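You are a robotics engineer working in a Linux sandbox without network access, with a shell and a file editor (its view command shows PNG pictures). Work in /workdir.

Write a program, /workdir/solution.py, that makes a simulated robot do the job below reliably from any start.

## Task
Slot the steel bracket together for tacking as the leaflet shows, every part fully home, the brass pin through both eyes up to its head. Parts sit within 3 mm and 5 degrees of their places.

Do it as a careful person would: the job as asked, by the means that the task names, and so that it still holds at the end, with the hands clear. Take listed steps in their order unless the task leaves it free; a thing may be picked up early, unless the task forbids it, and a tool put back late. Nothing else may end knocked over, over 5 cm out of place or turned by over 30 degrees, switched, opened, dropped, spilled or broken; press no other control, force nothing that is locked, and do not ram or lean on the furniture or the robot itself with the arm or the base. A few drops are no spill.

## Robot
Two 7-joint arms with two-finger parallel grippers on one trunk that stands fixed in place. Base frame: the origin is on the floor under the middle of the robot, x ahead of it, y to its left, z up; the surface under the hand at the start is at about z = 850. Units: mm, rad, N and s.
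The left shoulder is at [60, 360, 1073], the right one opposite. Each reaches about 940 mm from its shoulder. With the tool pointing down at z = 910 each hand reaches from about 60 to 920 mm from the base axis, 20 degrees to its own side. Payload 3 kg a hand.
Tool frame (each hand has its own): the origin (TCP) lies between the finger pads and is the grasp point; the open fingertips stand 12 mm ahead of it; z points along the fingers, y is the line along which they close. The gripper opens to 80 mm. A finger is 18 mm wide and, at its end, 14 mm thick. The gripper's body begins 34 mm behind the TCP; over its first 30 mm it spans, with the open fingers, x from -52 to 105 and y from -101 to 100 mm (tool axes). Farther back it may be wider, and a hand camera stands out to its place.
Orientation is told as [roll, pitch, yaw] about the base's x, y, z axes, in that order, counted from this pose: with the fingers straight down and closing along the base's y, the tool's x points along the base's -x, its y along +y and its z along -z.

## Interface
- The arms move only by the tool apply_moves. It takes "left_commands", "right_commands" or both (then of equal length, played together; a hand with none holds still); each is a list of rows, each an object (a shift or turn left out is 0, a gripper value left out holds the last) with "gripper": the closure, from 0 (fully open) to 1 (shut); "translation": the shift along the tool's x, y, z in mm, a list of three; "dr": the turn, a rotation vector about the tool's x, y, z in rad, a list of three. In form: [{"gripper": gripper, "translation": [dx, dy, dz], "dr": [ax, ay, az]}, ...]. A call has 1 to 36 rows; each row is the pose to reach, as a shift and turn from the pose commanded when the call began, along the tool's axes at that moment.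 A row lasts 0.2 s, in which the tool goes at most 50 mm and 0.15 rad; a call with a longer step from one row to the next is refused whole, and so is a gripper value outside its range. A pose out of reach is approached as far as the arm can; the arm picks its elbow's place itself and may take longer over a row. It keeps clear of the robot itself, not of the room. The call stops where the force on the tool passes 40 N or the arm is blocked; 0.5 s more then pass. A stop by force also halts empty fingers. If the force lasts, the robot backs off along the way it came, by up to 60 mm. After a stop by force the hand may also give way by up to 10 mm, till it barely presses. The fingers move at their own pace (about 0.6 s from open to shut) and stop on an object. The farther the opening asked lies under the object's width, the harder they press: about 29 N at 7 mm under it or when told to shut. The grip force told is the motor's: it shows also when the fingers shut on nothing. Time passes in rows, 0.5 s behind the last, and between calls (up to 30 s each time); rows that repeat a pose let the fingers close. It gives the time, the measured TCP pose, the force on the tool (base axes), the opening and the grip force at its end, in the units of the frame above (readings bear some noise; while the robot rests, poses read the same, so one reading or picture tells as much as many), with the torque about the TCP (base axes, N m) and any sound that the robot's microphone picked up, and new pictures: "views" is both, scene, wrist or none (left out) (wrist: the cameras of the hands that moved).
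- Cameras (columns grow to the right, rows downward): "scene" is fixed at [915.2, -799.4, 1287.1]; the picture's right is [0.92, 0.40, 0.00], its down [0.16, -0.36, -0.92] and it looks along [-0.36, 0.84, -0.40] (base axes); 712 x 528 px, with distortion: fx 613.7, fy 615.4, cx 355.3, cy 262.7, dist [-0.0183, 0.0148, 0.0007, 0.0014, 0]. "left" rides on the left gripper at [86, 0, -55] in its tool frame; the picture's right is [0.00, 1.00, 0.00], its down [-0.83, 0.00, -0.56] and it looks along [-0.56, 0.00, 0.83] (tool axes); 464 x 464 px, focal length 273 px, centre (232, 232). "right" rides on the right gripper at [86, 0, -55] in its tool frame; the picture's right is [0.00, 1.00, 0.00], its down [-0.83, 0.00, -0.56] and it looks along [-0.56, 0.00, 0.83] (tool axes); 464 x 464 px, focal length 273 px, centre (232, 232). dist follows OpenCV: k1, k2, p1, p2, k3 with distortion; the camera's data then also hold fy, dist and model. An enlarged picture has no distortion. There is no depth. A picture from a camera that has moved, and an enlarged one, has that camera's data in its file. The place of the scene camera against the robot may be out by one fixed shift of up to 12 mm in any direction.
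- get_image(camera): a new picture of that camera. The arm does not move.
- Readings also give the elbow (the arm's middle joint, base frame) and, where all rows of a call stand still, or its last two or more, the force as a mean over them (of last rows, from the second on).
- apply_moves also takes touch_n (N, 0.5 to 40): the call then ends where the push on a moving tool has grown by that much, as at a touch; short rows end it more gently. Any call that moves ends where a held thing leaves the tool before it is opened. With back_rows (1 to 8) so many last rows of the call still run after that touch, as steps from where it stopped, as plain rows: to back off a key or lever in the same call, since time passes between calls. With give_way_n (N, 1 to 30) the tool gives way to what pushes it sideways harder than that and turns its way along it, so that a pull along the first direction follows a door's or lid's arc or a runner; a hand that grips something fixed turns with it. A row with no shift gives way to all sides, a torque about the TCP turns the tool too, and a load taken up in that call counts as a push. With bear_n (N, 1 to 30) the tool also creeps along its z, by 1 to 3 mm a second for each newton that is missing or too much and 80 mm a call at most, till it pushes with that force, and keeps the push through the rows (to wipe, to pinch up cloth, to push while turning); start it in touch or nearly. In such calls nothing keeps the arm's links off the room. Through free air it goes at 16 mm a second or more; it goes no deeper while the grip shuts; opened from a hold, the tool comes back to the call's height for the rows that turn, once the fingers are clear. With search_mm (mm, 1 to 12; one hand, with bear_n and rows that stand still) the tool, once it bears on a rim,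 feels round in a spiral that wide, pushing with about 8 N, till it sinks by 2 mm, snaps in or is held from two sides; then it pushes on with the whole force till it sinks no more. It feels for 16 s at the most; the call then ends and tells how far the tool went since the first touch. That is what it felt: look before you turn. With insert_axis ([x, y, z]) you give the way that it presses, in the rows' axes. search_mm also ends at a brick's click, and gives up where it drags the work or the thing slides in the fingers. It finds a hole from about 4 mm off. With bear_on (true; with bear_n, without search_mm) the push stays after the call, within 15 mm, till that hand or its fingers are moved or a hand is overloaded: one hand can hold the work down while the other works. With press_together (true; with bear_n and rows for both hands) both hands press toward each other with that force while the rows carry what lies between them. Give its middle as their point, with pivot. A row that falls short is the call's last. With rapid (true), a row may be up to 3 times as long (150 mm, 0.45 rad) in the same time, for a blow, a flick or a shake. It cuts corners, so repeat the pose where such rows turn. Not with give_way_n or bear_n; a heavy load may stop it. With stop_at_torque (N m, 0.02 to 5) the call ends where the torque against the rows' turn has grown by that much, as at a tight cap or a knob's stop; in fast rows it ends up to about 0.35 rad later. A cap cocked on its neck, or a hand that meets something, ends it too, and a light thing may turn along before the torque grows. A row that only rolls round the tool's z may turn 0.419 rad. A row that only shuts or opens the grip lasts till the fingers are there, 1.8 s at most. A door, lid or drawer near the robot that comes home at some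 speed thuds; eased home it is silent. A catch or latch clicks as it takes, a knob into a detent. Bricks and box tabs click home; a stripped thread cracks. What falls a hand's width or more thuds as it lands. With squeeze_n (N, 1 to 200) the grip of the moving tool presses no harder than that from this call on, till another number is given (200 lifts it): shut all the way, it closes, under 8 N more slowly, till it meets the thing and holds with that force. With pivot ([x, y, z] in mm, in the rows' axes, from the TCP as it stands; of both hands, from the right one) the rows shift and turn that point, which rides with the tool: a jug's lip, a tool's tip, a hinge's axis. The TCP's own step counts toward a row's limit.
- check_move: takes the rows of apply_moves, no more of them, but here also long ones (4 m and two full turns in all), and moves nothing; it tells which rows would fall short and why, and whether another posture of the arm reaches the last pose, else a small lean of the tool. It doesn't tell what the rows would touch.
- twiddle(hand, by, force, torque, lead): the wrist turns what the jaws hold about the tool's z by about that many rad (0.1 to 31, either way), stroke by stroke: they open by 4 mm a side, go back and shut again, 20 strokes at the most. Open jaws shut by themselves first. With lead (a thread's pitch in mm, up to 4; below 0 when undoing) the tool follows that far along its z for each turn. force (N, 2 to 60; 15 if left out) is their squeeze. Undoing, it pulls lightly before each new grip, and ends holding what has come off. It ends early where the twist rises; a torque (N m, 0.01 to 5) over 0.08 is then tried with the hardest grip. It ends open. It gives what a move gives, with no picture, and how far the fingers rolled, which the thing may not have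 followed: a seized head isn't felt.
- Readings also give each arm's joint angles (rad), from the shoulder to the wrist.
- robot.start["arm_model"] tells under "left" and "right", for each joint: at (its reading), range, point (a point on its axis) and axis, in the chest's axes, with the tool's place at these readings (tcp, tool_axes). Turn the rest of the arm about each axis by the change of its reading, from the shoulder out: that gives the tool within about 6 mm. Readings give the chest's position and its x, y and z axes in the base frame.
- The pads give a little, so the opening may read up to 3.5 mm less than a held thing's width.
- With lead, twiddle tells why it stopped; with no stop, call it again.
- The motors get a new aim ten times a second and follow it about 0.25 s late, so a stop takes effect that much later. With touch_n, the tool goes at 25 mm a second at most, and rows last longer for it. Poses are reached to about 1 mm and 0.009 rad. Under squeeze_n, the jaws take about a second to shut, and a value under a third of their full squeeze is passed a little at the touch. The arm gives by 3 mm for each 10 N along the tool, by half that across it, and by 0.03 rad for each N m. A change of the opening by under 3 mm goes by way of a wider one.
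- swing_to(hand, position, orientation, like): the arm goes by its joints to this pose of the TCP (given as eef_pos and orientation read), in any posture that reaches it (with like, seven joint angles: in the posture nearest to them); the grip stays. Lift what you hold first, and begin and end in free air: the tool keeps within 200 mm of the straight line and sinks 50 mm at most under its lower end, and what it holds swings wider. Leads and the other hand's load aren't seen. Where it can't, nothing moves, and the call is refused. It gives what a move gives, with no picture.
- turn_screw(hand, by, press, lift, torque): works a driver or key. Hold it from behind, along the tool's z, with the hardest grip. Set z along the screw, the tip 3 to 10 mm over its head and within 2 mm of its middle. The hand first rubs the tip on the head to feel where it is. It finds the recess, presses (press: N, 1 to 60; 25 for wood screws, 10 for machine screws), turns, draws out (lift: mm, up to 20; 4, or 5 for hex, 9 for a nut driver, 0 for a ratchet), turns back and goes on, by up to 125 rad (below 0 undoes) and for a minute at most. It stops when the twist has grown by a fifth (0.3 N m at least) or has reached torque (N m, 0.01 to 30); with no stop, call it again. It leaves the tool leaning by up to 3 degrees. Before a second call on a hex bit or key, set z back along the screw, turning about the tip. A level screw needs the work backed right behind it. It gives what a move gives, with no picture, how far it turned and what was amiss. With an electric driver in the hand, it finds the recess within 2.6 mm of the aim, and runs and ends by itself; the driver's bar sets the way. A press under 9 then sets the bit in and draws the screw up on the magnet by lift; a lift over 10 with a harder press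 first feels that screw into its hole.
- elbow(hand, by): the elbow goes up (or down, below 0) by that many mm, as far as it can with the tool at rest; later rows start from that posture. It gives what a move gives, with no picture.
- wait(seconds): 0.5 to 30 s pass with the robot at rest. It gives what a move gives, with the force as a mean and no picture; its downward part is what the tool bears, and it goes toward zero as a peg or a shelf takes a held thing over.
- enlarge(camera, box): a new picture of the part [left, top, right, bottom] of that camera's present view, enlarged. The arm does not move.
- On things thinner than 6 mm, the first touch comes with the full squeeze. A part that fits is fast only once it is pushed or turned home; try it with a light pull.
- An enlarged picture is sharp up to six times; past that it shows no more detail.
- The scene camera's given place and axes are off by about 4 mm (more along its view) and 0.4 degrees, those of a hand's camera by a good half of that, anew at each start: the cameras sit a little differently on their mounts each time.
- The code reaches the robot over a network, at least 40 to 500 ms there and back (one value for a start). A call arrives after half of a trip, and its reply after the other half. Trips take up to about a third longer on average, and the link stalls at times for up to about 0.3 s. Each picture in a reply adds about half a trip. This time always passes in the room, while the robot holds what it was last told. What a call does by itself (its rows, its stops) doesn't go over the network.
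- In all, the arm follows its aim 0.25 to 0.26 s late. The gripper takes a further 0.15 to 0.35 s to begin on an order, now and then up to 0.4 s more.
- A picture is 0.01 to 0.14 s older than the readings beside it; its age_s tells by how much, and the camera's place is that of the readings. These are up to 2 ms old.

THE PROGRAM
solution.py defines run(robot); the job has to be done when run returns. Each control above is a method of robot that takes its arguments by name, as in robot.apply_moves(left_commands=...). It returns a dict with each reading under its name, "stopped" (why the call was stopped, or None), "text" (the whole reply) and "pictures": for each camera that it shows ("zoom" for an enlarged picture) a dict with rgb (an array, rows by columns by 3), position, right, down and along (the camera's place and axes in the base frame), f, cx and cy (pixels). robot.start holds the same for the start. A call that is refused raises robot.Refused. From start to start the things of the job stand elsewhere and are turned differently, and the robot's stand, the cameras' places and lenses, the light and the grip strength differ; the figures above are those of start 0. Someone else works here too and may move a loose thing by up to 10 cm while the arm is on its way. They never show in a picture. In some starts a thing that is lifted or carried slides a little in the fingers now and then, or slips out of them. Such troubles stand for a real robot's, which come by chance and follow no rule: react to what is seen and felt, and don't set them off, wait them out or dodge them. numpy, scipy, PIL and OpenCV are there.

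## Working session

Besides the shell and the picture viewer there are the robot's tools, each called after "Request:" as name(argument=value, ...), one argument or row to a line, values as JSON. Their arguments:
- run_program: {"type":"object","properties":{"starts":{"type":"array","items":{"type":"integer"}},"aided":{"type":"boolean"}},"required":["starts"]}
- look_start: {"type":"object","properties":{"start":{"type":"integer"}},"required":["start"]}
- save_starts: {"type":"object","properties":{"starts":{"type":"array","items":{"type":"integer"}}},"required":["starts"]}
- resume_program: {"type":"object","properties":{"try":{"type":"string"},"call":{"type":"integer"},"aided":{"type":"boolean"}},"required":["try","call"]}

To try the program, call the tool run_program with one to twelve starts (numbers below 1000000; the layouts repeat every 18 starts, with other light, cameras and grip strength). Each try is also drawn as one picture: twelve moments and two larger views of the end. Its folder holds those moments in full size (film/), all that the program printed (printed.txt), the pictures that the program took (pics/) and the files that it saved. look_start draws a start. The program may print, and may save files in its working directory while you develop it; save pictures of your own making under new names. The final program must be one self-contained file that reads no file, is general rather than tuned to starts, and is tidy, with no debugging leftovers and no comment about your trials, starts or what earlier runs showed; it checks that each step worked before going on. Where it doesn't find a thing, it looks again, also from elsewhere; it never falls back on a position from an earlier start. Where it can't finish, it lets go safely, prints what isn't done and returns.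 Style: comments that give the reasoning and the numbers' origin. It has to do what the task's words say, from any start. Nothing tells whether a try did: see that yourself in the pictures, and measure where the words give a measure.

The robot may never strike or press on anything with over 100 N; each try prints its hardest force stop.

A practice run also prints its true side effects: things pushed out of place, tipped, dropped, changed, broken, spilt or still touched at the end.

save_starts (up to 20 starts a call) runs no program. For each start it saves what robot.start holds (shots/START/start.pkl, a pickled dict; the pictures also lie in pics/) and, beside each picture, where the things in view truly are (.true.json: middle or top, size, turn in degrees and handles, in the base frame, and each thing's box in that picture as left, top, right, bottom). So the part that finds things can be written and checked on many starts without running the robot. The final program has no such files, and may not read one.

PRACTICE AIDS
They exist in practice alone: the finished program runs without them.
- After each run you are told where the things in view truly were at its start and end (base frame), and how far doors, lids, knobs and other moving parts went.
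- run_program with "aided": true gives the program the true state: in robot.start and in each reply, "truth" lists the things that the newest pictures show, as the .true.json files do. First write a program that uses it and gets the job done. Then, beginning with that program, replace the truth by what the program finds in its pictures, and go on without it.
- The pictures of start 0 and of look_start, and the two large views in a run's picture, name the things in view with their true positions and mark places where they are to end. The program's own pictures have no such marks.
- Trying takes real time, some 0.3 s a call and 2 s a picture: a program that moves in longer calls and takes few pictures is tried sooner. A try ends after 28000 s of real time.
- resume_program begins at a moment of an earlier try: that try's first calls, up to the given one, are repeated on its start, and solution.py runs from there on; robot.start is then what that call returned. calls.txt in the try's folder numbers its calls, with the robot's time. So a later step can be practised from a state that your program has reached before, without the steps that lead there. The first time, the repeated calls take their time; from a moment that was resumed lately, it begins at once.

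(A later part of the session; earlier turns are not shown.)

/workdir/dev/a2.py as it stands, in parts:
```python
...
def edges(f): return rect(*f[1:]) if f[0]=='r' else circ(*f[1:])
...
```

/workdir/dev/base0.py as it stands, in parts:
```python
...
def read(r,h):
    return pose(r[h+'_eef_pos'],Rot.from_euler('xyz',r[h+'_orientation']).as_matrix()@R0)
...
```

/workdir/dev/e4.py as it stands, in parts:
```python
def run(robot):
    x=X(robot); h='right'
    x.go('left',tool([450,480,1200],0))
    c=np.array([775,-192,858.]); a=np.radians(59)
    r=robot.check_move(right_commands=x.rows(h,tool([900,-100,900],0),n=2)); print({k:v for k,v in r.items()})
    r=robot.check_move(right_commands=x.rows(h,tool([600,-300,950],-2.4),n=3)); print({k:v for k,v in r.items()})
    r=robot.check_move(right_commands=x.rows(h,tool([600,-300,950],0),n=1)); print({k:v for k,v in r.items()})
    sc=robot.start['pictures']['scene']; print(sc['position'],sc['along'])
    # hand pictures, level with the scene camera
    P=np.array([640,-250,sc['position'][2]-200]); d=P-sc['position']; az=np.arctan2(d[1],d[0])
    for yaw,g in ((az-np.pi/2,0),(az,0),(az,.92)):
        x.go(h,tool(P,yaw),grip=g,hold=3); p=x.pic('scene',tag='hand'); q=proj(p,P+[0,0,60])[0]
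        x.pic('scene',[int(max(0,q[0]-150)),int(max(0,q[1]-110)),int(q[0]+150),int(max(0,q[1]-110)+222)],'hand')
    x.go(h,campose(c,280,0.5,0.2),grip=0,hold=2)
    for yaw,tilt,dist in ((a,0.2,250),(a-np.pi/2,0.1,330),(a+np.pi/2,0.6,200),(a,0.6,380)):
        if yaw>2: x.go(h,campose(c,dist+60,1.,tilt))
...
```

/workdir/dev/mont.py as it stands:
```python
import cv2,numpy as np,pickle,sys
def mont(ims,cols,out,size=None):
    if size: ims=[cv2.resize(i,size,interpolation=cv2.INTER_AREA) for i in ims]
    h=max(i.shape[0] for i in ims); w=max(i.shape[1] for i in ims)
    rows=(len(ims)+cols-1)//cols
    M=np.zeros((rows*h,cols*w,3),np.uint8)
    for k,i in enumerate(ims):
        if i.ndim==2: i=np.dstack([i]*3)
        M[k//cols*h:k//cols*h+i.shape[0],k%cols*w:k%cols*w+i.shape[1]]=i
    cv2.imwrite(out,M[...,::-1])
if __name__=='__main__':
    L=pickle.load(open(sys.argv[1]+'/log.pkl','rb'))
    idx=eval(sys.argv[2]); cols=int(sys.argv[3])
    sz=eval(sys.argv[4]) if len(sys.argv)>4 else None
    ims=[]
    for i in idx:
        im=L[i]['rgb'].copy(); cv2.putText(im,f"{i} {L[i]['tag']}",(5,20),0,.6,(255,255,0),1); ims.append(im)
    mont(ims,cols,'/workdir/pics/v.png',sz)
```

```bash
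cd /workdir/dev; python3 - <<'E'
import json
for s in (9,17):
    for c in ('scene','left','right'):
        for t in json.load(open(f'../shots/{s}/pics/000_{c}.true.json'))['things']:
            if 'leaflet' in t['name'] or 'board' in t['name']: print(s,t)
E
cat > p1_geom.py <<'E'
import itertools

import cv2
import numpy as np
from scipy.optimize import least_squares
from scipy.spatial.transform import Rotation

# ---------------------------------------------------------------------------
# Poses: 4 x 4 matrices, mm and rad.
# ---------------------------------------------------------------------------
PI = np.pi
UP = np.array([0.0, 0.0, 1.0])
inv = np.linalg.inv
norm = np.linalg.norm


def unit(v):
    return np.asarray(v, float) / max(norm(v), 1e-9)


def wrap(angle, period=2 * PI):
    return (angle + period / 2) % period - period / 2


def shift(x=0.0, y=0.0, z=0.0):
    T = np.eye(4)
    T[:3, 3] = x, y, z
    return T


def turn(x=0.0, y=0.0, z=0.0):
    """The pose that turns by this rotation vector."""
    T = np.eye(4)
    T[:3, :3] = cv2.Rodrigues(np.array([x, y, z], float))[0]
    return T


def flat(x, y, z, yaw=0.0):
    return shift(x, y, z) @ turn(z=yaw)


def from_twist(v):
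    T = turn(*v[3:])
    T[:3, 3] = v[:3]
    return T


def to_twist(T):
    return np.r_[T[:3, 3], Rotation.from_matrix(T[:3, :3]).as_rotvec()]


def apply(T, points):
    return np.asarray(points, float) @ T[:3, :3].T + T[:3, 3]


def heading(T):
    return np.arctan2(T[1, 0], T[0, 0])


def raised(T, height):
    return shift(z=height) @ T


# ---------------------------------------------------------------------------
# Solids. Everything is built from prisms, which serve both to predict the
# edges in a picture and to measure the room that the hand has.
# ---------------------------------------------------------------------------
def rectangle(w, h, x=0.0, y=0.0):
    return np.array([[-w, -h], [w, -h], [w, h], [-w, h]]) / 2 + [x, y]


def circle(diameter, x=0.0, y=0.0, n=24):
    a = np.arange(n) * 2 * PI / n
    # The polygon straddles the circle, so that it is not too small on average.
    return np.c_[np.cos(a), np.sin(a)] * diameter / 2 * (1 + (PI / n) ** 2 / 3) + [x, y]


def mirrored(half):
    """A whole outline from its right half, listed from the bottom up."""
    half = np.array(half, float)
    return np.vstack([half, half[::-1] * [-1, 1]])


class Prism:
    """An anticlockwise outline with holes, drawn out along z of its own frame."""

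    def __init__(self, outline, low, high, holes=(), frame=None, step=2.5):
        self.frame = np.eye(4) if frame is None else frame
        self.low, self.high = low, high
        rings = [np.array(outline, float)] + [np.array(h, float)[::-1] for h in holes]
        self.a = np.vstack(rings)
        self.b = np.vstack([np.roll(r, -1, 0) for r in rings])
        corner, other = np.r_[self.a.min(0), low], np.r_[self.a.max(0), high]
        self.middle, self.half = (corner + other) / 2, (other - corner) / 2
        self.edges = self._edge_samples(rings, step)

    def _edge_samples(self, rings, step):
        """Rows of point, tangent, the two faces' normals and 1 for a real crease."""
        rows = []
        for ring in rings:
            sides = np.roll(ring, -1, 0) - ring
            tangents = np.c_[sides / norm(sides, axis=1)[:, None], np.zeros(len(ring))]
            normals = np.cross(tangents, UP)
            for i, (corner, side) in enumerate(zip(ring, sides)):
                count = max(1, round(norm(side) / step))
                for s in (np.arange(count) + 0.5) / count:
                    for z, cap in ((self.low, -UP), (self.high, UP)):
                        rows.append([*(corner + s * side), z, *tangents[i], *cap, *normals[i], 1])
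                count = max(1, round((self.high - self.low) / step))
                crease = normals[i] @ normals[i - 1] < 0.85
                for s in (np.arange(count) + 0.5) / count:
                    z = self.low + s * (self.high - self.low)
                    rows.append([*corner, z, *UP, *normals[i - 1], *normals[i], crease])
        rows = np.array(rows)
        for k in (0, 3, 6, 9):
            rows[:, k:k + 3] = rows[:, k:k + 3] @ self.frame[:3, :3].T
        rows[:, :3] += self.frame[:3, 3]
        return rows

    def _inside(self, xy):
        a, b, y = self.a, self.b, xy[:, 1:]
        across = a[:, 0] + (y - a[:, 1]) * (b[:, 0] - a[:, 0]) / (b[:, 1] - a[:, 1] + 1e-12)
        return (((a[:, 1] > y) != (b[:, 1] > y)) & (xy[:, :1] < across)).sum(1) % 2 == 1

    def hides(self, T, eye, points):
        """Which points lie behind this prism (its body at T) as seen from the eye."""
        back = inv(T @ self.frame)
        eye = apply(back, eye)
        ray = apply(back, points) - eye + 1e-9
        t0, t1 = (self.middle - self.half - eye) / ray, (self.middle + self.half - eye) / ray
        enter = np.maximum(np.minimum(t0, t1).max(1), 0)
        leave = np.minimum(np.maximum(t0, t1).min(1), 1)
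        hidden = enter < leave
        k = np.flatnonzero(hidden)
        if len(k):
            # Within the bounding box the ray is a segment in the outline's plane.
            p = eye[:2] + ray[k, :2] * enter[k, None]
            d = ray[k, :2] * (leave - enter)[k, None]
            e, w = self.b - self.a, self.a - p[:, None]
            den = d[:, :1] * e[:, 1] - d[:, 1:] * e[:, 0] + 1e-12
            s = (w[..., 0] * e[:, 1] - w[..., 1] * e[:, 0]) / den
            u = (w[..., 0] * d[:, 1:] - w[..., 1] * d[:, :1]) / den
            crosses = ((s > 0) & (s < 1) & (u >= 0) & (u <= 1)).any(1)
            hidden[k] = crosses | self._inside(p + d / 2)
        return hidden

    def distance(self, T, points, limit):
        """Signed distances of points from this prism, exact where under the limit."""
        p = apply(inv(T @ self.frame), points)
        outside = np.abs(p - self.middle) - self.half
        result = outside.max(1)
        k = np.flatnonzero(result < limit)
        if len(k):
            e, w = self.b - self.a, p[k, None, :2] - self.a
            s = np.clip((w * e).sum(2) / (e * e).sum(1), 0, 1)
            d = np.sqrt(((w - s[..., None] * e) ** 2).sum(2).min(1))
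            d = np.where(self._inside(p[k, :2]), -d, d)
            h = outside[k, 2]
            result[k] = np.where((d > 0) & (h > 0), np.hypot(d, h), np.maximum(d, h))
        return result


def block(sx, sy, low, high, x=0.0, y=0.0, step=2.5):
    return Prism(rectangle(sx, sy, x, y), low, high, step=step)


E
cat > p2_models.py <<'E'
# ---------------------------------------------------------------------------
# The kit. Sizes are in mm, measured in enlarged pictures of the parts; the
# places are those of the leaflet's view from above. Each slot and hole is 1 mm
# larger than what goes into it.
# ---------------------------------------------------------------------------
TABLE_Z = 850.0
SHEET = 6.0     # webs, ribs, gussets and lugs
SLAB = 8.0      # foot plate and deck
TAB = 7.5       # how far tabs and the boss's spigot stand out
LEAD = 1.5      # chamfer on tabs and notches, in the sheet's plane only
HEIGHT = 50.0   # webs and ribs, without tabs
EYE = 24.0      # the lugs' eyes above the deck
RIB_X, WEB_Y, TAB_X, GUSSET_X, LUG_X = 44.0, 18.0, 22.0, 66.0, 15.0
HOLE = np.array([78.0, 42.0])


def tab(x, width, z, out):
    """Outline of a tab on the edge at z, pointing up (1) or down (-1), left to right."""
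    left, right, end = x - width / 2, x + width / 2, z + out * TAB
    return [(left, z), (left, end - out * LEAD), (left + LEAD, end),
            (right - LEAD, end), (right, end - out * LEAD), (right, z)]


def notch(x, z, inward):
    """Outline of a halving notch, left to right."""
    left, right, end = x - 3.5, x + 3.5, z + inward * HEIGHT / 2
    return [(left - LEAD, z), (left, z + inward * LEAD), (left, end),
            (right, end), (right, z + inward * LEAD), (right + LEAD, z)]


def sheet(outline, holes=()):
    """An upright part: x along it, y across it, z up from the edge that it stands on."""
    return [Prism(outline, -SHEET / 2, SHEET / 2, holes, turn(x=PI / 2), step=2.0)]


WEB_SLOTS = [rectangle(17, 7, sx * TAB_X, sy * WEB_Y) for sx in (-1, 1) for sy in (-1, 1)]
WEB_TOP = notch(0, HEIGHT, -1)[3:] + tab(TAB_X, 16, HEIGHT, 1) + notch(RIB_X, HEIGHT, -1)
LUG_TOP = [(20 * np.cos(a), EYE + 20 * np.sin(a)) for a in np.linspace(0, PI, 17)]
ALONG_X = turn(y=PI / 2)
SHAPES = {
    # z = 0 on its upper face
    "plate": [Prism(rectangle(200, 130), -SLAB, 0, WEB_SLOTS
                    + [rectangle(23, 7, s * GUSSET_X) for s in (-1, 1)]
                    + [circle(17, *s * HOLE) for s in (-1, 1)], step=3.0)],
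    "web": sheet(mirrored(tab(TAB_X, 16, 0, -1) + [(60, 0), (60, HEIGHT)] + WEB_TOP[::-1])),
    "rib": sheet(mirrored(notch(WEB_Y, 0, 1) + [(52, 0), (52, 10), (28, HEIGHT)])),
    # The toe points along +x.
    "gusset": sheet([(-20, 0)] + tab(0, 22, 0, -1) + [(20, 0), (20, 14), (-6, 44), (-20, 44)]),
    "lug": sheet([(-20, 0)] + tab(0, 22, 0, -1) + [(20, 0)] + LUG_TOP, [circle(13, 0, EYE)]),
    # z = 0 on its lower face
    "deck": [Prism(rectangle(124, 56), 0, SLAB,
                   WEB_SLOTS + [rectangle(7, 23, s * LUG_X) for s in (-1, 1)])],
    # z = 0 at the shoulder, the spigot below
    "boss": [Prism(circle(24), 0, 14.5, [circle(12, n=16)]), Prism(circle(16, n=16), -TAB, 0)],
    # x = 0 at the shoulder, the shank along +x
    "pin": [Prism(circle(20), -22, 0, frame=ALONG_X), Prism(circle(12), 0, 41, frame=ALONG_X),
            Prism(circle(9), 41, 45, frame=ALONG_X)],
}

# The rack has z = 0 on its board. A row of long parts and a row of short ones
# stand between wooden rails, 45 mm apart.
BOARD = 12.0
LONG_X, SHORT_X, FIRST_Y, PITCH = -45.0, 81.0, -145.0, 45.0
RACKED = (
    [("web", shift(LONG_X, FIRST_Y + PITCH * i, TAB)) for i in (0, 1)]
    + [("rib", shift(LONG_X, FIRST_Y + PITCH * i, 0)) for i in (2, 3, 4)]
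    + [("gusset", shift(SHORT_X, FIRST_Y + PITCH * i, TAB)) for i in (0, 1)]
    + [("lug", shift(SHORT_X, FIRST_Y + PITCH * i, TAB)) for i in (2, 3)]
    + [("deck", shift(LONG_X, 105, 10)), ("pin", flat(83, 147, 10, PI))])
RAIL_LENGTH = {"web": 100, "rib": 90, "gusset": 34, "lug": 34}
SHAPES["rack"] = (
    [block(230, 340, -BOARD, 0, step=5.0)]
    + [block(RAIL_LENGTH[kind], 5, 0, 12, T[0, 3], T[1, 3] + side * 6, step=5.0)
       for kind, T in RACKED if kind in RAIL_LENGTH for side in (-1, 1)]
    + [Prism(rectangle(32, 32, SHORT_X, y), 0, 8, [circle(18, SHORT_X, y)]) for y in (40, 92)])


E
cat > p3_vision.py <<'E'
# ---------------------------------------------------------------------------
# Vision: the edges of a solid are drawn into the pictures, and its pose is
# moved until they lie on the pictures' edges.
# ---------------------------------------------------------------------------
class Picture:
    """A hand camera's picture. `mount` is the correction of the camera's given pose."""

    def __init__(self, data, mount, blockers=()):
        u, _, vt = np.linalg.svd(np.column_stack([data["right"], data["down"], data["along"]]))
        self.given = shift(*data["position"])
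        self.given[:3, :3] = u @ vt
        self.mount = mount
        self.blockers = list(blockers)      # the hand's own fingers
        self.f, self.centre = float(data["f"]), np.array([data["cx"], data["cy"]], float)
        self.rgb = np.asarray(data["rgb"])
        self.size = np.array(self.rgb.shape[1::-1])
        # The square root evens out the contrast of dark and light areas.
        self.image = cv2.GaussianBlur(16 * np.sqrt(self.rgb.astype(np.float32) + 4), (0, 0), 0.7)

    @property
    def pose(self):
        return self.given @ self.mount

    def project(self, points, pose=None):
        p = apply(inv(self.pose if pose is None else pose), points)
        return self.centre + self.f * p[..., :2] / np.maximum(p[..., 2:], 1.0)

    def sample(self, uv, image=None):
        uv = uv.astype(np.float32) - 0.5     # pixel centres lie at half numbers
        return cv2.remap(self.image if image is None else image, uv[..., 0], uv[..., 1],
                         cv2.INTER_LINEAR, borderMode=cv2.BORDER_REPLICATE)

    def shows(self, points, others=(), border=4):
        """Which points are inside the picture and not behind one of the other bodies."""
        uv = self.project(points)
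        seen = ((uv > border) & (uv < self.size - border)).all(1)
        for shape, T in list(others) + self.blockers:
            for prism in shape:
                k = np.flatnonzero(seen)
                seen[k] = ~prism.hides(T, self.pose[:3, 3], points[k])
        return seen


class Edges:
    """The edges of a shape that one picture should show, and what it shows across them."""

    def __init__(self, picture, shape, T, others, reach):
        self.picture, self.T = picture, T
        rows = np.vstack([prism.edges for prism in shape])
        to_eye = apply(inv(T), picture.pose[:3, 3]) - rows[:, :3]
        front1 = (rows[:, 6:9] * to_eye).sum(1) > 0
        front2 = (rows[:, 9:12] * to_eye).sum(1) > 0
        keep = (front1 != front2) | (front1 & (rows[:, 12] > 0))
        # An edge seen end on has no direction in the picture.
        keep &= np.abs((rows[:, 3:6] * to_eye).sum(1)) < 0.96 * norm(to_eye, axis=1)
        rows = rows[keep]
        lifted = apply(T, rows[:, :3] + 0.15 * (rows[:, 6:9] + rows[:, 9:12]))
        rows = rows[picture.shows(lifted, [(shape, T)] + list(others))]
        self.rows, self.points = rows, rows[:, :3]
        if not len(rows):
            return
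        self.uv = picture.project(apply(T, self.points))
        along = picture.project(apply(T, self.points + 0.2 * rows[:, 3:6])) - self.uv
        length = norm(along, axis=1)[:, None] + 1e-9
        self.normal = along[:, ::-1] / length * [-1, 1]
        self.scale = picture.f / apply(inv(picture.pose) @ T, self.points)[:, 2]   # px a mm
        self.reach = int(np.clip(reach * np.median(self.scale) + 3, 4, 120))
        self.strength = self._profiles(along / length * np.clip(length * 2, 0.6, 3))

    def _profiles(self, stride):
        """Edge strength (0 to 1) at each half pixel along the normals."""
        steps = np.arange(-2 * self.reach - 1, 2 * self.reach + 2) / 2
        line = self.uv[:, None] + steps[:, None] * self.normal[:, None]
        colour = np.mean([self.picture.sample(line + k * stride[:, None])
                          for k in (-2, -1, 0, 1, 2)], 0)
        change = colour[:, 2:] - colour[:, :-2]
        grey = change.mean(2)
        # Steel against wood differs more in hue than in brightness.
        self.gradient = np.hypot(grey, 1.5 * (change[..., 0] - change[..., 2]))
        self.noise = max(0.35, float(np.percentile(self.gradient, 30)))
        strength = self.gradient ** 2 / (self.gradient ** 2 + (5 * self.noise) ** 2)
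        # Only the crest of an edge counts, so that strong edges do not pull from afar.
        crest = cv2.dilate(self.gradient, np.ones((1, 7), np.uint8))
        return strength * (self.gradient / (crest + 1e-6)) ** 2

    def offsets(self, T, pose=None):
        """How far (px) the edges move along their normals if the shape is at T."""
        return ((self.picture.project(apply(T, self.points), pose) - self.uv) * self.normal).sum(1)

    def match(self, spread):
        """The picture's edge next to each sample: its offset (px) and a weight."""
        g, rows = self.gradient, np.arange(len(self.points))
        steps = np.arange(g.shape[1]) / 2 - self.reach
        sigma = np.maximum(spread * self.scale, 1.2)[:, None]
        peak = np.zeros(g.shape, bool)
        peak[:, 1:-1] = (g[:, 1:-1] >= g[:, :-2]) & (g[:, 1:-1] > g[:, 2:])
        merit = peak * self.strength * np.exp(-0.5 * (steps / sigma) ** 2)
        k = np.clip(merit.argmax(1), 1, g.shape[1] - 2)
        before, at, after = g[rows, k - 1], g[rows, k], g[rows, k + 1]
        fine = 0.25 * (before - after) / np.minimum(before - 2 * at + after, -1e-6)
        return steps[k] + np.clip(fine, -0.5, 0.5), merit[rows, k]


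def edges_in(pictures, shape, T, others, reach):
    found = [Edges(p, shape, T, others, reach) for p in pictures]
    return [e for e in found if len(e.points) >= 4]


def search(pictures, shape, T, others, moves, reach):
    """The best of the poses T @ move, where none moves an edge by over reach mm."""
    sets = edges_in(pictures, shape, T, others, reach)
    poses = T @ moves
    total = np.zeros(len(poses))
    for e in sets:
        blurred = cv2.GaussianBlur(e.strength, (0, 0), max(1.0, 0.6 * np.median(e.scale)), sigmaY=1e-3)
        seen = inv(e.picture.pose) @ poses
        p = e.points @ seen[:, :3, :3].transpose(0, 2, 1) + seen[:, None, :3, 3]
        uv = e.picture.centre + e.picture.f * p[..., :2] / np.maximum(p[..., 2:], 1.0)
        k = np.rint(2 * (((uv - e.uv) * e.normal).sum(2) + e.reach)).astype(int)
        total += blurred[np.arange(len(e.points)), np.clip(k, 0, blurred.shape[1] - 1)].sum(1)
    return poses[total.argmax()]


def grid(spans, steps):
    """All poses on a grid of twists: plus and minus each span, in these steps."""
    axes = [np.arange(-round(s / d), round(s / d) + 1) * d for s, d in zip(spans, steps)]
    twists = np.array(list(itertools.product(*axes)))
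    poses = np.tile(np.eye(4), (len(twists), 1, 1))
    poses[:, :3, :3] = Rotation.from_rotvec(twists[:, 3:]).as_matrix()
    poses[:, :3, 3] = twists[:, :3]
    return poses


def refine(pictures, shape, T, others, freedom, spreads=(1.2, 0.6, 0.3, 0.2)):
    """Draws the pose T onto the edges. freedom: how far each of its six numbers may be out."""
    start, freedom = T, np.maximum(freedom, 1e-5)
    for spread in spreads:
        sets = edges_in(pictures, shape, T, others, 2.5 * spread)
        if not sets:
            break
        matches = [e.match(spread) for e in sets]
        target = np.concatenate([m[0] for m in matches])
        merit = np.concatenate([m[1] for m in matches])
        sigma = np.concatenate([np.maximum(spread * e.scale, 1.0) for e in sets]) * 0.6
        nudges = np.array([0.1, 0.1, 0.1, 0.002, 0.002, 0.002])
        J = np.column_stack([np.concatenate([e.offsets(T @ from_twist(d)) for e in sets])
                             for d in np.diag(nudges)]) / nudges
        so_far, step = to_twist(inv(start) @ T), np.zeros(6)
        for _ in range(6):
            weight = merit / sigma ** 2 / (1 + ((target - J @ step) / sigma) ** 2) ** 2
            step = np.linalg.solve(J.T @ (J * weight[:, None]) + np.diag(freedom ** -2.0),
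                                   J.T @ (weight * target) - so_far / freedom ** 2)
        T = T @ from_twist(step)
    return T


def support(pictures, shape, T, others, spread=0.25):
    """The share of the shape's edges that the pictures confirm, and how many were in view."""
    merits = [e.match(spread)[1] for e in edges_in(pictures, shape, T, others, 1.5)]
    if not merits:
        return 0.0, 0
    merits = np.concatenate(merits)
    return float(merits.mean()), len(merits)


E
cat > dbg.py <<'E'
import pickle,sys,glob
import numpy as np
np.set_printoptions(precision=3,suppress=True,linewidth=170)
for f in sorted(glob.glob('/workdir/dev/p[0-9]_*.py')): exec(compile(open(f).read(),f,'exec'))
from mont import mont
def overlay(p,bodies,others=(),k=1,dots=True):
    im=cv2.resize(p.rgb,None,fx=k,fy=k,interpolation=cv2.INTER_CUBIC) if k!=1 else p.rgb.copy()
    for i,(sh,T) in enumerate(bodies):
        e=Edges(p,sh,T,list(others)+[b for j,b in enumerate(bodies) if j!=i],1.5)
        if len(e.points)<1: continue
        d,m=e.match(.25)
        for uv,mm in zip(e.uv,m):
            cv2.circle(im,tuple(int(v) for v in np.round((uv*k-.5)*16)),14,(0,255,0) if mm>.4 else (255,0,0),-1,cv2.LINE_AA,4)
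    return im
def rectified(p,T,xr,yr,s,gridstep=10):
    xs=np.arange(xr[0],xr[1],1/s); ys=np.arange(yr[1],yr[0],-1/s)
    X,Y=np.meshgrid(xs,ys); uv=p.project(apply(T,np.stack([X,Y,0*X],-1)))
    im=p.sample(uv,p.rgb).copy(); g=im.copy()
    for x in np.arange(np.ceil(xr[0]/gridstep)*gridstep,xr[1],gridstep):
        u=int(round((x-xr[0])*s)); cv2.line(g,(u,0),(u,9999),(0,255,255)); cv2.putText(im,'%d'%x,(u+1,10),0,.33,(255,255,0))
    for y in np.arange(np.ceil(yr[0]/gridstep)*gridstep,yr[1],gridstep):
        v=int(round((yr[1]-y)*s)); cv2.line(g,(0,v),(9999,v),(0,255,255)); cv2.putText(im,'%d'%y,(1,v-1),0,.33,(255,255,0))
    return (im*.8+g*.2).astype(np.uint8)
E
cat > a4.py <<'E'
from dbg import *
L=pickle.load(open('../runs/006_start4/log.pkl','rb'))
M=np.eye(4)
P=[Picture(p,M) for p in L if p['tag']=='cal']
T=flat(775,-192,858,np.radians(59)); sh=SHAPES['plate']
obs=[]
for p in P:
    t=search([p],sh,T,[],grid([6,6,0,0,0,.02],[1,1,1,1,1,.01]),9)
    t=refine([p],sh,t,[],np.array([5,5,5,.02,.02,.02]),(1.5,1,.6,.3,.2)); print(to_twist(inv(T)@t),support([p],sh,t,[]))
    e=Edges(p,sh,t,[],1); obs.append((e,*e.match(.2)))
for usef in (1,0):
  def f(v):
    out=[]
    for e,d,m in obs:
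        f0=e.picture.f; e.picture.f=f0*(1+usef*v[10])
        out.append((e.offsets(T@flat(*v[:4]),e.picture.given@from_twist(v[4:10]))-d)*np.sqrt(m)); e.picture.f=f0
    return np.r_[np.concatenate(out),v[10]*.001]
  r=least_squares(f,np.zeros(11),loss='cauchy',f_scale=.5,x_scale=[1,1,1,.01,1,1,1,.01,.01,.01,.01]); print(r.x,np.median(abs(r.fun)))
M[:]=from_twist(r.x[4:10]); pickle.dump(M,open('m6.pkl','wb'))
R=flat(675,103,862,np.radians(-45))
P={i:Picture(L[i],M) for i in range(12,24)}
for kind,t0 in RACKED:
    oth=[(SHAPES[k],R@t) for k,t in RACKED if t is not t0]+[(SHAPES['rack'],R)]
    ps=[P[i] for i in (13,15,17,19,21)]
    t=search(ps,SHAPES[kind],R@t0,oth,grid([8,8,2,0,0,0],[1,1,1,1,1,1]),12)
    t=refine(ps,SHAPES[kind],t,oth,np.array([5,5,5,.01,.01,.02])); print(kind,to_twist(inv(R)@t),support(ps,SHAPES[kind],t,oth))
mont([rectified(P[12],R,(-130,130),(-190,260),2,20),rectified(P[13],R@shift(z=12),(-130,130),(-190,190),2.4,20)],2,'../pics/v.png')
E
python3 a4.py
```

```text
9 {'name': 'plate rack board', 'centre': [583.0, 27.0, 862.0], 'size': [240.0, 340.0, 25.0], 'yaw': -44.0, 'tilt': 0, 'foot_top_z': [850.0, 875.0], 'box': [225, 245, 481, 337]}
9 {'name': 'bracket leaflet', 'centre': [942.0, 77.0, 983.0], 'size': [420.0, 193.0, 265.0], 'yaw': -44.0, 'tilt': 0, 'foot_top_z': [850.0, 1115.0], 'box': [458, 107, 718, 414]}
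9 {'name': 'plate rack board', 'centre': [583.0, 27.0, 862.0], 'size': [240.0, 340.0, 25.0], 'yaw': -44.0, 'tilt': 0, 'foot_top_z': [850.0, 875.0], 'box': [0, 0, 278, 288]}
9 {'name': 'bracket leaflet', 'centre': [942.0, 77.0, 983.0], 'size': [420.0, 193.0, 265.0], 'yaw': -44.0, 'tilt': 0, 'foot_top_z': [850.0, 1115.0], 'box': [73, 252, 299, 457]}
9 {'name': 'plate rack board', 'centre': [583.0, 27.0, 862.0], 'size': [240.0, 340.0, 25.0], 'yaw': -44.0, 'tilt': 0, 'foot_top_z': [850.0, 875.0], 'box': [264, 0, 464, 276]}
9 {'name': 'bracket leaflet', 'centre': [942.0, 77.0, 983.0], 'size': [420.0, 193.0, 265.0], 'yaw': -44.0, 'tilt': 0, 'foot_top_z': [850.0, 1115.0], 'box': [268, 245, 464, 464]}
17 {'name': 'bracket leaflet', 'centre': [730.0, 350.0, 983.0], 'size': [420.0, 193.0, 265.0], 'yaw': 0.0, 'tilt': 0, 'foot_top_z': [850.0, 1115.0], 'box': [413, 128, 718, 369]}
17 {'name': 'plate rack board', 'centre': [549.0, 37.0, 862.0], 'size': [240.0, 340.0, 25.0], 'yaw': 0.0, 'tilt': 0, 'foot_top_z': [850.0, 875.0], 'box': [181, 297, 468, 400]}
17 {'name': 'bracket leaflet', 'centre': [730.0, 350.0, 983.0], 'size': [420.0, 193.0, 265.0], 'yaw': 0.0, 'tilt': 0, 'foot_top_z': [850.0, 1115.0], 'box': [248, 134, 464, 464]}
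17 {'name': 'plate rack board', 'centre': [549.0, 37.0, 862.0], 'size': [240.0, 340.0, 25.0], 'yaw': 0.0, 'tilt': 0, 'foot_top_z': [850.0, 875.0], 'box': [0, 33, 221, 249]}
17 {'name': 'bracket leaflet', 'centre': [730.0, 350.0, 983.0], 'size': [420.0, 193.0, 265.0], 'yaw': 0.0, 'tilt': 0, 'foot_top_z': [850.0, 1115.0]}
17 {'name': 'plate rack board', 'centre': [549.0, 37.0, 862.0], 'size': [240.0, 340.0, 25.0], 'yaw': 0.0, 'tilt': 0, 'foot_top_z': [850.0, 875.0], 'box': [256, 0, 464, 176]}
[-0.865  2.457  2.753 -0.001 -0.     0.003] (0.7721884427748696, 479)
[ 2.058  2.935  2.36  -0.002 -0.001  0.004] (0.6905958594613877, 535)
[-0.433  0.91   2.354 -0.005  0.006  0.   ] (0.7655166616178236, 480)
[-0.297  2.242  2.314 -0.     0.004  0.007] (0.7781528992434903, 423)
[ 0.658  1.013 -0.826  0.004 -1.506  0.206  3.024  0.     0.     0.     0.002] 0.3861450989009806
[ 0.659  1.027 -0.802  0.004 -1.507  0.238  3.435  0.     0.     0.     0.   ] 0.3920582262244272
web [ -46.371 -144.587    4.632    0.003   -0.      -0.   ] (0.45905014575482855, 78)
web [-45.83  -99.906   6.642   0.002  -0.003   0.   ] (0.5623515787102195, 311)
rib [-47.014 -54.289  -3.337  -0.001   0.003   0.001] (0.5853727134025302, 202)
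rib [-46.975  -8.988  -3.101   0.     -0.     -0.   ] (0.5927230104991941, 202)
rib [-46.681  35.667  -2.06    0.003   0.001   0.001] (0.7053357584287874, 405)
gusset [  79.872 -144.473    6.504    0.006   -0.       0.008] (0.5871283203095127, 168)
gusset [ 79.6   -99.169   6.413   0.011   0.005   0.017] (0.6414432926855959, 167)
lug [ 78.683 -54.479   6.525   0.009   0.003   0.004] (0.7098859624591238, 329)
lug [78.838 -8.874  6.216  0.015 -0.001  0.004] (0.7273047303790988, 269)
deck [-46.464 105.068   9.001   0.003  -0.001   0.001] (0.6512974830333488, 816)
pin [ 82.256 149.486   7.099   0.001   0.     -3.132] (0.3696696624861616, 225)
```

View /workdir/pics/v.png

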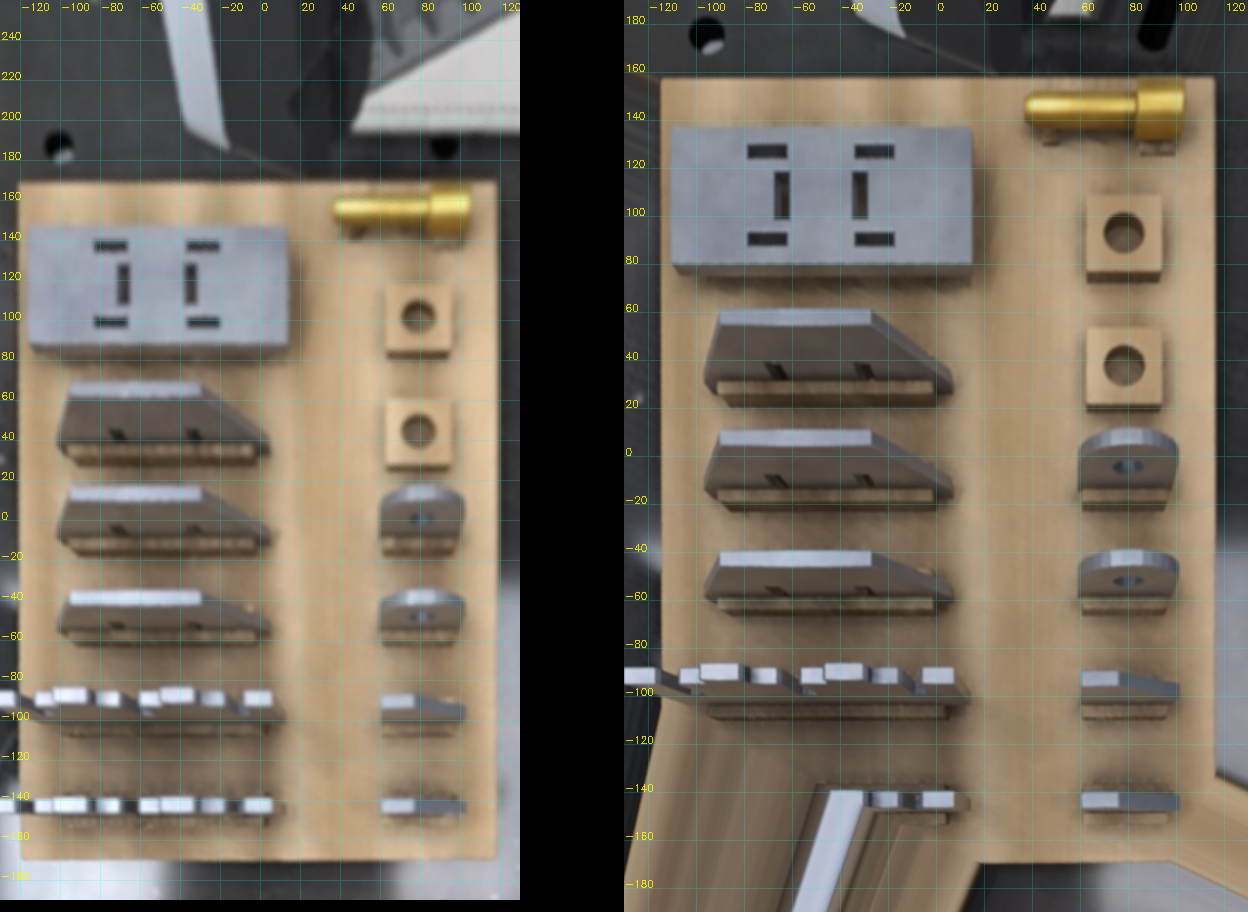

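```bash
cd /workdir/dev; cat > a5.py <<'E'
from dbg import *
L=pickle.load(open('../runs/006_start4/log.pkl','rb'))
R0=np.diag([-1.,1,-1,1])
P=np.array([640,-250,1112.6]); d=P-L[0]['position']; az=np.arctan2(d[1],d[0])
S=lambda i:Picture(L[i],np.eye(4))
T1=flat(*P,az-PI/2)@R0; T2=flat(*P,az)@R0
XZ=np.array([[1,0,0,0],[0,0,1,0],[0,-1,0,0],[0,0,0,1.]]); YZ=np.array([[0,0,1,0],[1,0,0,0],[0,-1,0,0],[0,0,0,1.]])
print(apply(inv(T1),L[1]['position']),apply(inv(T2),L[3]['position']))
s=np.sign(apply(inv(T1),L[1]['position'])[1])
mont([rectified(S(1),T1@shift(0,s*14,0)@XZ,(-70,120),(-25,125),3.2),rectified(S(1),T1@shift(0,s*95,0)@XZ,(-70,120),(-25,125),3.2),rectified(S(1),T1@shift(0,s*54,0)@XZ,(-35,35),(-25,60),5.6),rectified(S(5),T2@shift(9,0,0)@YZ,(-50,60),(-25,60),5.6)],2,'../pics/v.png')
E
python3 a5.py
```

```text
[   0.    -601.646 -200.   ] [ 601.646    0.    -200.   ]
```

View /workdir/pics/v.png

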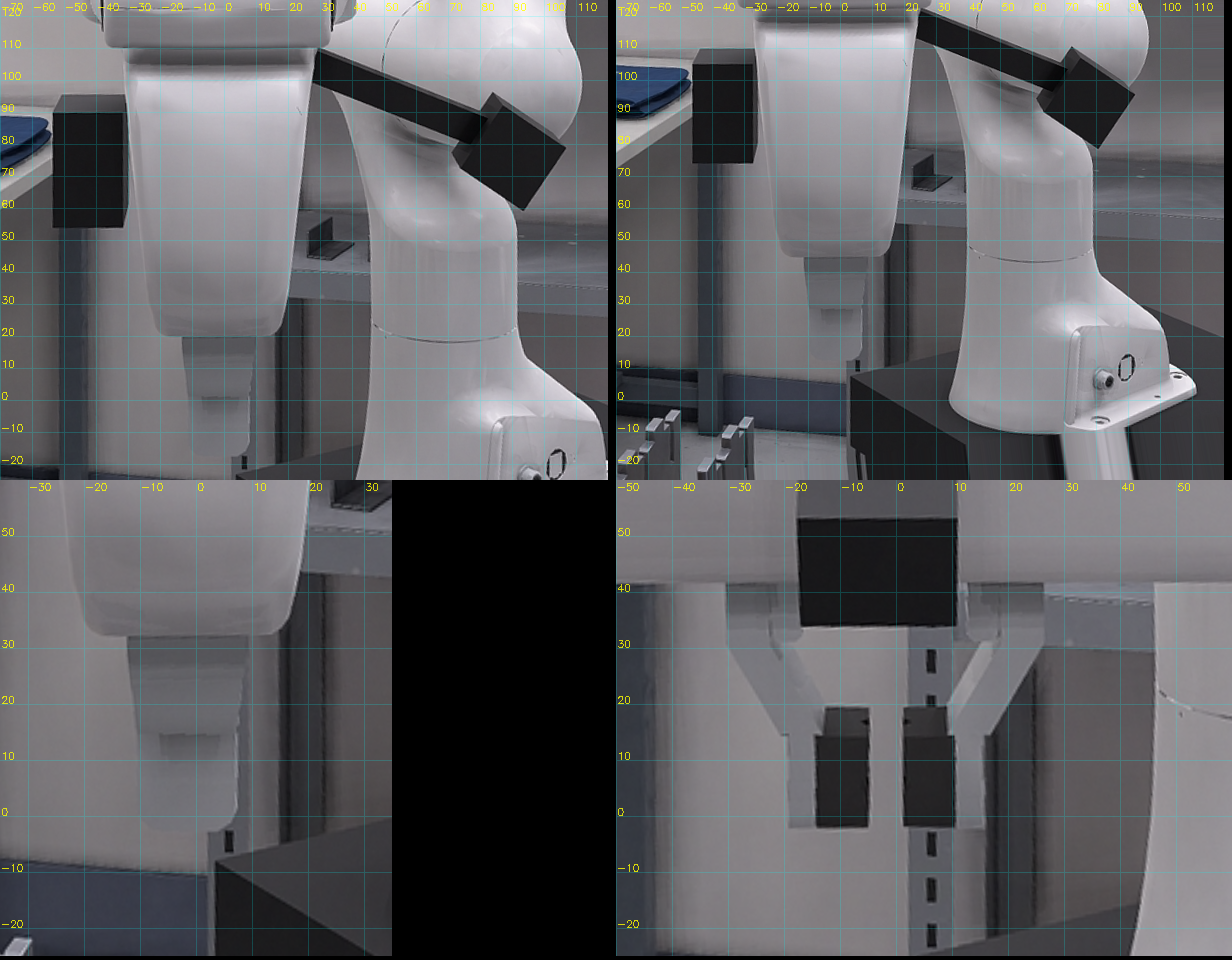

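```bash
cd /workdir/dev; cat > p5_arm.py <<'E'
# ---------------------------------------------------------------------------
# The arms.
# ---------------------------------------------------------------------------
DOWN = np.diag([-1.0, 1.0, -1.0, 1.0])     # the tool at orientation [0, 0, 0]
FULL_GAP = 80.0
TIP = 12.0              # fingertips ahead of the TCP
STRETCH = 690.0         # shoulder to wrist: check_move finds the arm stretched at 695
CARRY_Z = TABLE_Z + 150     # a web hangs 50 under the TCP, and the rack is 77 high
LOOK_Z = TABLE_Z + 225      # above clamps and the like, which stand up to 190 high


def tool_down(x, y, z, yaw, lean=(0.0, 0.0)):
    """A tool pose. lean: the way that the fingers point off the vertical, its length in rad."""
    return shift(x, y, z) @ turn(lean[1], -lean[0]) @ turn(z=yaw) @ DOWN


def fingers(gap):
    """Both fingers in the tool frame: the pad, and the shank that slants outward behind it."""
    side = [(0, TIP), (0, -7), (9, -22), (9, -35), (26, -35), (26, -22), (14.5, -7), (14.5, TIP)]
    outline = np.array(side, float) + [gap / 2, 0]
    frame = np.array([[0, 0, 1, 0], [1, 0, 0, 0], [0, 1, 0, 0], [0, 0, 0, 1.0]])
    return [Prism(outline, -9.5, 9.5, frame=frame, step=4.0),
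            Prism(outline, -9.5, 9.5, frame=turn(z=PI) @ frame, step=4.0)]


# The rest of the hand, from the task's figures and side views: the body, the
# box on its back, the camera on its stalk, and the round wrist.
HAND = [
    Prism([(19, -34), (-19, -34), (-27, -75), (-32, -130), (32, -130), (27, -75)], -101, 101,
          frame=turn(x=PI / 2), step=6.0),
    block(26, 36, -82, -45, x=-40, step=6.0),
    Prism([(96, -50), (73, -67), (28, -88), (28, -100), (85, -87), (109, -70)], -14, 14,
          frame=turn(x=PI / 2), step=6.0),
    Prism(circle(96, n=12), -250, -105, step=15.0)]


class Trouble(Exception):
    """A step did not work; the message says how."""


class Arm:
    def __init__(self, robot, side):
        self.robot, self.side = robot, side
        start = robot.start
        self.shoulder = np.array(start["chest position"]) + (
            np.array(start["arm_model"][side]["point"][0]) @ np.array(start["chest axes"]))
        # The last joint's range is lopsided; this is its middle, as a turn from the arm's plane.
        self.mid_twist = 0.78 if side == "right" else -0.78
        self.mount = np.eye(4)
        self.calibrated = False
        self._read(start)
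        self.aim = self.pose        # rows count from the commanded pose, so it is kept here
        self.lens = inv(self.pose) @ Picture(start["pictures"][side], self.mount).given

    def _read(self, reply):
        def get(name):
            return reply[f"{self.side}_{name}"]
        self.pose = shift(*get("eef_pos"))
        self.pose[:3, :3] = Rotation.from_euler("xyz", get("orientation")).as_matrix()
        self.pose = self.pose @ DOWN
        self.force = np.array(reply.get(f"{self.side}_mean force", get("wrist_force")), float)
        self.gap = float(get("finger_gap"))

    # -- reach ---------------------------------------------------------------
    def posture(self, T):
        """Wrist point, forearm direction, mm of stretch to spare, rad of twist to spare.

        Lengths are those of arm_model: upper arm 327, forearm 393, the wrist
        point 207 behind the TCP and 88 to the side. The elbow is taken to be up.
        """
        z = T[:3, 2]
        behind = T[:3, 3] - 207 * z
        wrist = behind - 88 * unit((behind - self.shoulder) * [1, 1, 0])
        for _ in range(2):
            span = norm(wrist - self.shoulder)
            out = (wrist - self.shoulder) / span
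            bend = np.arccos(np.clip((393 ** 2 + span ** 2 - 327 ** 2) / (2 * 393 * span), -1, 1))
            forearm = np.cos(bend + 0.21) * out - np.sin(bend + 0.21) * unit(UP - out[2] * out)
            link = unit(forearm - (forearm @ z) * z)
            wrist = behind - 88 * link
        twist = np.arctan2(-link @ T[:3, 1], -link @ T[:3, 0])
        span = norm(wrist - self.shoulder)
        # Near the robot's own trunk, or with the tool in line with the forearm, it moves badly.
        cramped = min(span - 280, 600 * (0.96 - forearm @ z))
        return wrist, forearm, min(STRETCH - span, cramped), 2.7 - abs(wrap(twist - self.mid_twist))

    def reaches(self, *poses):
        return all(min(self.posture(T)[2:]) >= 0 for T in poses)

    def outward(self, point):
        """The level direction from the shoulder to the point."""
        return unit((np.asarray(point)[:2] - self.shoulder[:2]))

    def _coordinates(self, T):
        """Position, yaw and lean, with the yaw counted so that it never crosses the joint's stop."""
        z = T[:3, 2]
        lean = unit(z[:2]) * np.arccos(np.clip(-z[2], -1, 1))
        yaw = heading(inv(turn(lean[1], -lean[0])) @ T @ DOWN)
        out = self.outward(T[:3, 3] - 207 * z)
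        middle = np.arctan2(out[1], out[0]) + self.mid_twist
        return np.r_[T[:3, 3], middle + wrap(yaw - middle), lean]

    def effort(self, T):
        """Roughly the number of rows from here to T."""
        d = self._coordinates(T) - self._coordinates(self.aim)
        return max(norm(d[:3]) / 45, norm(d[3:]) / 0.13)

    # -- moving --------------------------------------------------------------
    def play(self, poses, gap=None, **options):
        """One call through these poses. Returns why it was stopped, or None."""
        rows = []
        for T in poses:
            twist = to_twist(inv(self.aim) @ T)
            rows.append({"translation": twist[:3].tolist(), "dr": twist[3:].tolist()})
        if gap is not None:
            rows[0]["gripper"] = float(np.clip(1 - gap / FULL_GAP, 0, 1))
        reply = self.robot.apply_moves(**{f"{self.side}_commands": rows}, **options)
        self._read(reply)
        self.reply = reply
        # The motors' aim moves in steps of 1 mm and 0.009 rad. Small differences are those
        # steps and are averaged; after a stop or a large difference the reading is the aim.
        error = to_twist(inv(poses[-1]) @ self.pose)
        if reply["stopped"] or "bear_n" in options or norm(error[:3]) > 2 or norm(error[3:]) > 0.015:
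            error[:3] /= 0.25
            if norm(error[3:]) > 0.015:
                error[3:] /= 0.25
        self.aim = poses[-1] @ from_twist(0.25 * error)
        return reply["stopped"]

    def path(self, waypoints, step):
        """Poses through the waypoints, with a gentle start and end to each leg."""
        poses, here = [], self._coordinates(self.aim)
        for T in waypoints:
            there = self._coordinates(T)
            d = there - here
            length = max(norm(d[:3]) / step, norm(d[3:]) / 0.13)
            count = int(np.ceil(length + 1)) if length > 0.5 else 1
            speeds = np.ones(count)
            speeds[[0, -1]] = 0.5
            for s in np.cumsum(speeds) / speeds.sum():
                c = here + s * d
                poses.append(tool_down(*c[:4], c[4:]))
            here = there
        return poses

    def move(self, *waypoints, step=45.0, rest=0, gap=None, **options):
        """Moves through the waypoints; `rest` more rows let the arm settle."""
        poses = self.path(waypoints, step)
        poses += poses[-1:] * rest
        for k in range(0, len(poses), 36):
            stopped = self.play(poses[k:k + 36], gap, **options)
            if stopped:
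                return stopped
            if norm(self.pose[:3, 3] - poses[k:k + 36][-1][:3, 3]) > 12:
                return "the arm fell short"
        return None

    def travel(self, T, height=CARRY_Z, **options):
        """Goes to T by way of the free air above the given height."""
        def lifted(pose):
            return raised(pose, max(0.0, height - pose[2, 3]))
        ends = [lifted(end) for end in (self.aim, T) if end[2, 3] < height - 1]
        stopped = self.move(*ends, T, **options)
        if stopped:
            raise Trouble(f"the {self.side} arm did not get there: {stopped}")

    # -- looking -------------------------------------------------------------
    def picture(self, points=None):
        """A new picture; with points, enlarged as far as keeps them all in it."""
        focal, size = self.robot.start["pictures"][self.side]["f"], 464
        box = None
        if points is not None:
            p = apply(inv(self.pose @ self.lens @ self.mount), points)
            uv = np.clip(size / 2 + focal * p[:, :2] / np.maximum(p[:, 2:], 1), 0, size)
            side = int(np.clip(np.ptp(uv, axis=0).max() + 16, size / 6, size))
            corner = np.clip((uv.min(0) + uv.max(0) - side) / 2, 0, size - side).astype(int)
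            if side < 0.9 * size:
                box = [int(v) for v in (*corner, *(corner + side))]
        if box:
            data = self.robot.enlarge(camera=self.side, box=box)["pictures"]["zoom"]
        else:
            data = self.robot.get_image(camera=self.side)["pictures"][self.side]
        picture = Picture(data, self.mount)
        # The camera's given place is finer and later than the last reading of the pose.
        self.pose = picture.tool = picture.given @ inv(self.lens)
        picture.blockers = [(fingers(self.gap) + HAND[:1], self.pose)]
        return picture

    def facing(self, point, distance, yaw, lean):
        """The tool pose that has the point in the middle of the picture."""
        R = tool_down(0, 0, 0, yaw, lean)
        return shift(*(point - apply(R @ self.lens, [0, 0, distance]))) @ R


E
cat > rec.py <<'E'
# ---- development only: records every picture
import pickle as _pk, zlib as _z
LOG=[]; TAG=['']
_old_picture=Arm.picture
def _picture(self,points=None):
    p=_old_picture(self,points)
    g=p.given
    LOG.append(dict(rgb=p.rgb,position=g[:3,3],right=g[:3,0],down=g[:3,1],along=g[:3,2],f=p.f,cx=p.centre[0],cy=p.centre[1],T=p.tool,gap=self.gap,cam=self.side,tag=TAG[0],mount=self.mount.copy(),lens=self.lens))
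    return p
Arm.picture=_picture
def save_log(): _pk.dump(LOG,open('log.pkl','wb'))
E
cat > e6.py <<'E'
def run(robot):
    np.set_printoptions(precision=3,suppress=True)
    R,L=Arm(robot,'right'),Arm(robot,'left')
    def look(arm,point,twists,leans,dist,tag,pts=None):
        point=np.array(point,float); out=arm.outward(point); az=np.arctan2(out[1],out[0])
        for tw in twists:
            for lean in leans:
                d=dist
                T=arm.facing(point,d,az+tw,out*lean)
                while T[2,3]<LOOK_Z: d+=10; T=arm.facing(point,d,az+tw,out*lean)
                if arm.reaches(T):
                    try: arm.travel(T,LOOK_Z,rest=3)
                    except Trouble as e: print('TROUBLE',e,tag,tw,lean,arm.posture(T)[2:],arm.reply['text'][-400:])
                    TAG[0]=tag; arm.picture(pts); break
            else: print('none',tag,tw)
    park=lambda a:a.travel(tool_down(380,a.shoulder[1]*1.3,1150,0),LOOK_Z)
    park(L)
    look(R,[620,-300,850],[0],[-.3,-.15,0],420,'survey')
    look(R,[800,-150,850],[0],[-.3,-.15,0,.1],420,'survey')
    look(R,[560,0,850],[0],[-.3,-.15,0,.1],420,'survey')
    tr=robot.get_image(camera='scene')['truth']; tr=tr['things'] if isinstance(tr,dict) else tr
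    t=[t for t in tr if 'foot' in t['name']][0]; P=flat(*t['centre'][:2],858,np.radians(t['yaw']))
    pts=apply(P,np.c_[rectangle(206,136),np.zeros(4)])
    look(R,P[:3,3],[-1.3,0,1.5,3.0],[0,.15,.3,.45,.6],280,'cal',pts)
    look(R,P[:3,3],[3.0],[.6,.45],420,'cal',pts)
    park(R)
    look(L,[750,100,850],[0],[-.3,-.15,0,.1],420,'survey')
    look(L,[520,100,850],[0],[-.3,-.15,0,.1],420,'survey')
    save_log()
E
cat p1*.py p2*.py p3*.py p5*.py rec.py e6.py > ../solution.py
```

```text
(no output)
```

Request:
run_program(
  starts=[13],
  aided=true,
)

```text
start 13: the program ran to its end; ended at 44 s after 23 calls; force stops 0; side effects: none; picture: runs/008_start13/film.png
truly, at the start (base frame, mm): slotted foot plate middle [865.0, -82.0, 854.0], turned -129.0 degrees; long web middle [502.0, -8.0, 894.0], turned -43.0 degrees; toe gusset middle [595.0, -94.0, 888.0], turned -43.0 degrees; eye lug middle [655.0, -27.0, 888.0], turned -43.0 degrees; bolt boss middle [694.0, -165.0, 861.0], turned 62.0 degrees; long web middle [533.0, 25.0, 894.0], turned -43.0 degrees; toe gusset middle [625.0, -61.0, 888.0], turned -43.0 degrees; eye lug middle [686.0, 6.0, 888.0], turned -43.0 degrees; bolt boss middle [881.0, 29.0, 869.0], turned 109.0 degrees; cross rib middle [563.0, 58.0, 887.0], turned -43.0 degrees; cross rib middle [594.0, 91.0, 887.0], turned -43.0 degrees; cross rib middle [624.0, 124.0, 887.0], turned -43.0 degrees; slotted deck middle [672.0, 175.0, 876.0], turned -43.0 degrees; brass lining pin middle [786.0, 127.0, 872.0], turned 47.0 degrees; clamp screw middle [937.0, -336.0, 948.0], turned to -240.0 degrees (shut -1440.0, open 1440.0); plate rack board middle [634.0, 68.0, 862.0], turned -43.0 degrees
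truly, at the end (base frame, mm): slotted foot plate middle [865.0, -82.0, 854.0], turned -129.0 degrees; long web middle [502.0, -8.0, 894.0], turned -43.0 degrees; toe gusset middle [595.0, -94.0, 888.0], turned -43.0 degrees; eye lug middle [655.0, -27.0, 888.0], turned -43.0 degrees; bolt boss middle [694.0, -165.0, 861.0], turned 62.0 degrees; long web middle [533.0, 25.0, 894.0], turned -43.0 degrees; toe gusset middle [625.0, -61.0, 888.0], turned -43.0 degrees; eye lug middle [686.0, 6.0, 888.0], turned -43.0 degrees; bolt boss middle [881.0, 29.0, 869.0], turned 109.0 degrees; cross rib middle [563.0, 58.0, 887.0], turned -43.0 degrees; cross rib middle [594.0, 91.0, 887.0], turned -43.0 degrees; cross rib middle [624.0, 124.0, 887.0], turned -43.0 degrees; slotted deck middle [672.0, 175.0, 876.0], turned -43.0 degrees; brass lining pin middle [786.0, 127.0, 872.0], turned 47.0 degrees; plate rack board middle [634.0, 68.0, 862.0], turned -43.0 degrees
truly, parts that move: clamp screw turns from -1440 (shut) to 1440 (open) degrees: -240 at the start, -240 to -240 on the way, -240 at the end; clamp pad slides from -7 (shut) to 7 (open) mm: -1.2 at the start, -1.2 to -1.2 on the way, -1.2 at the end
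```

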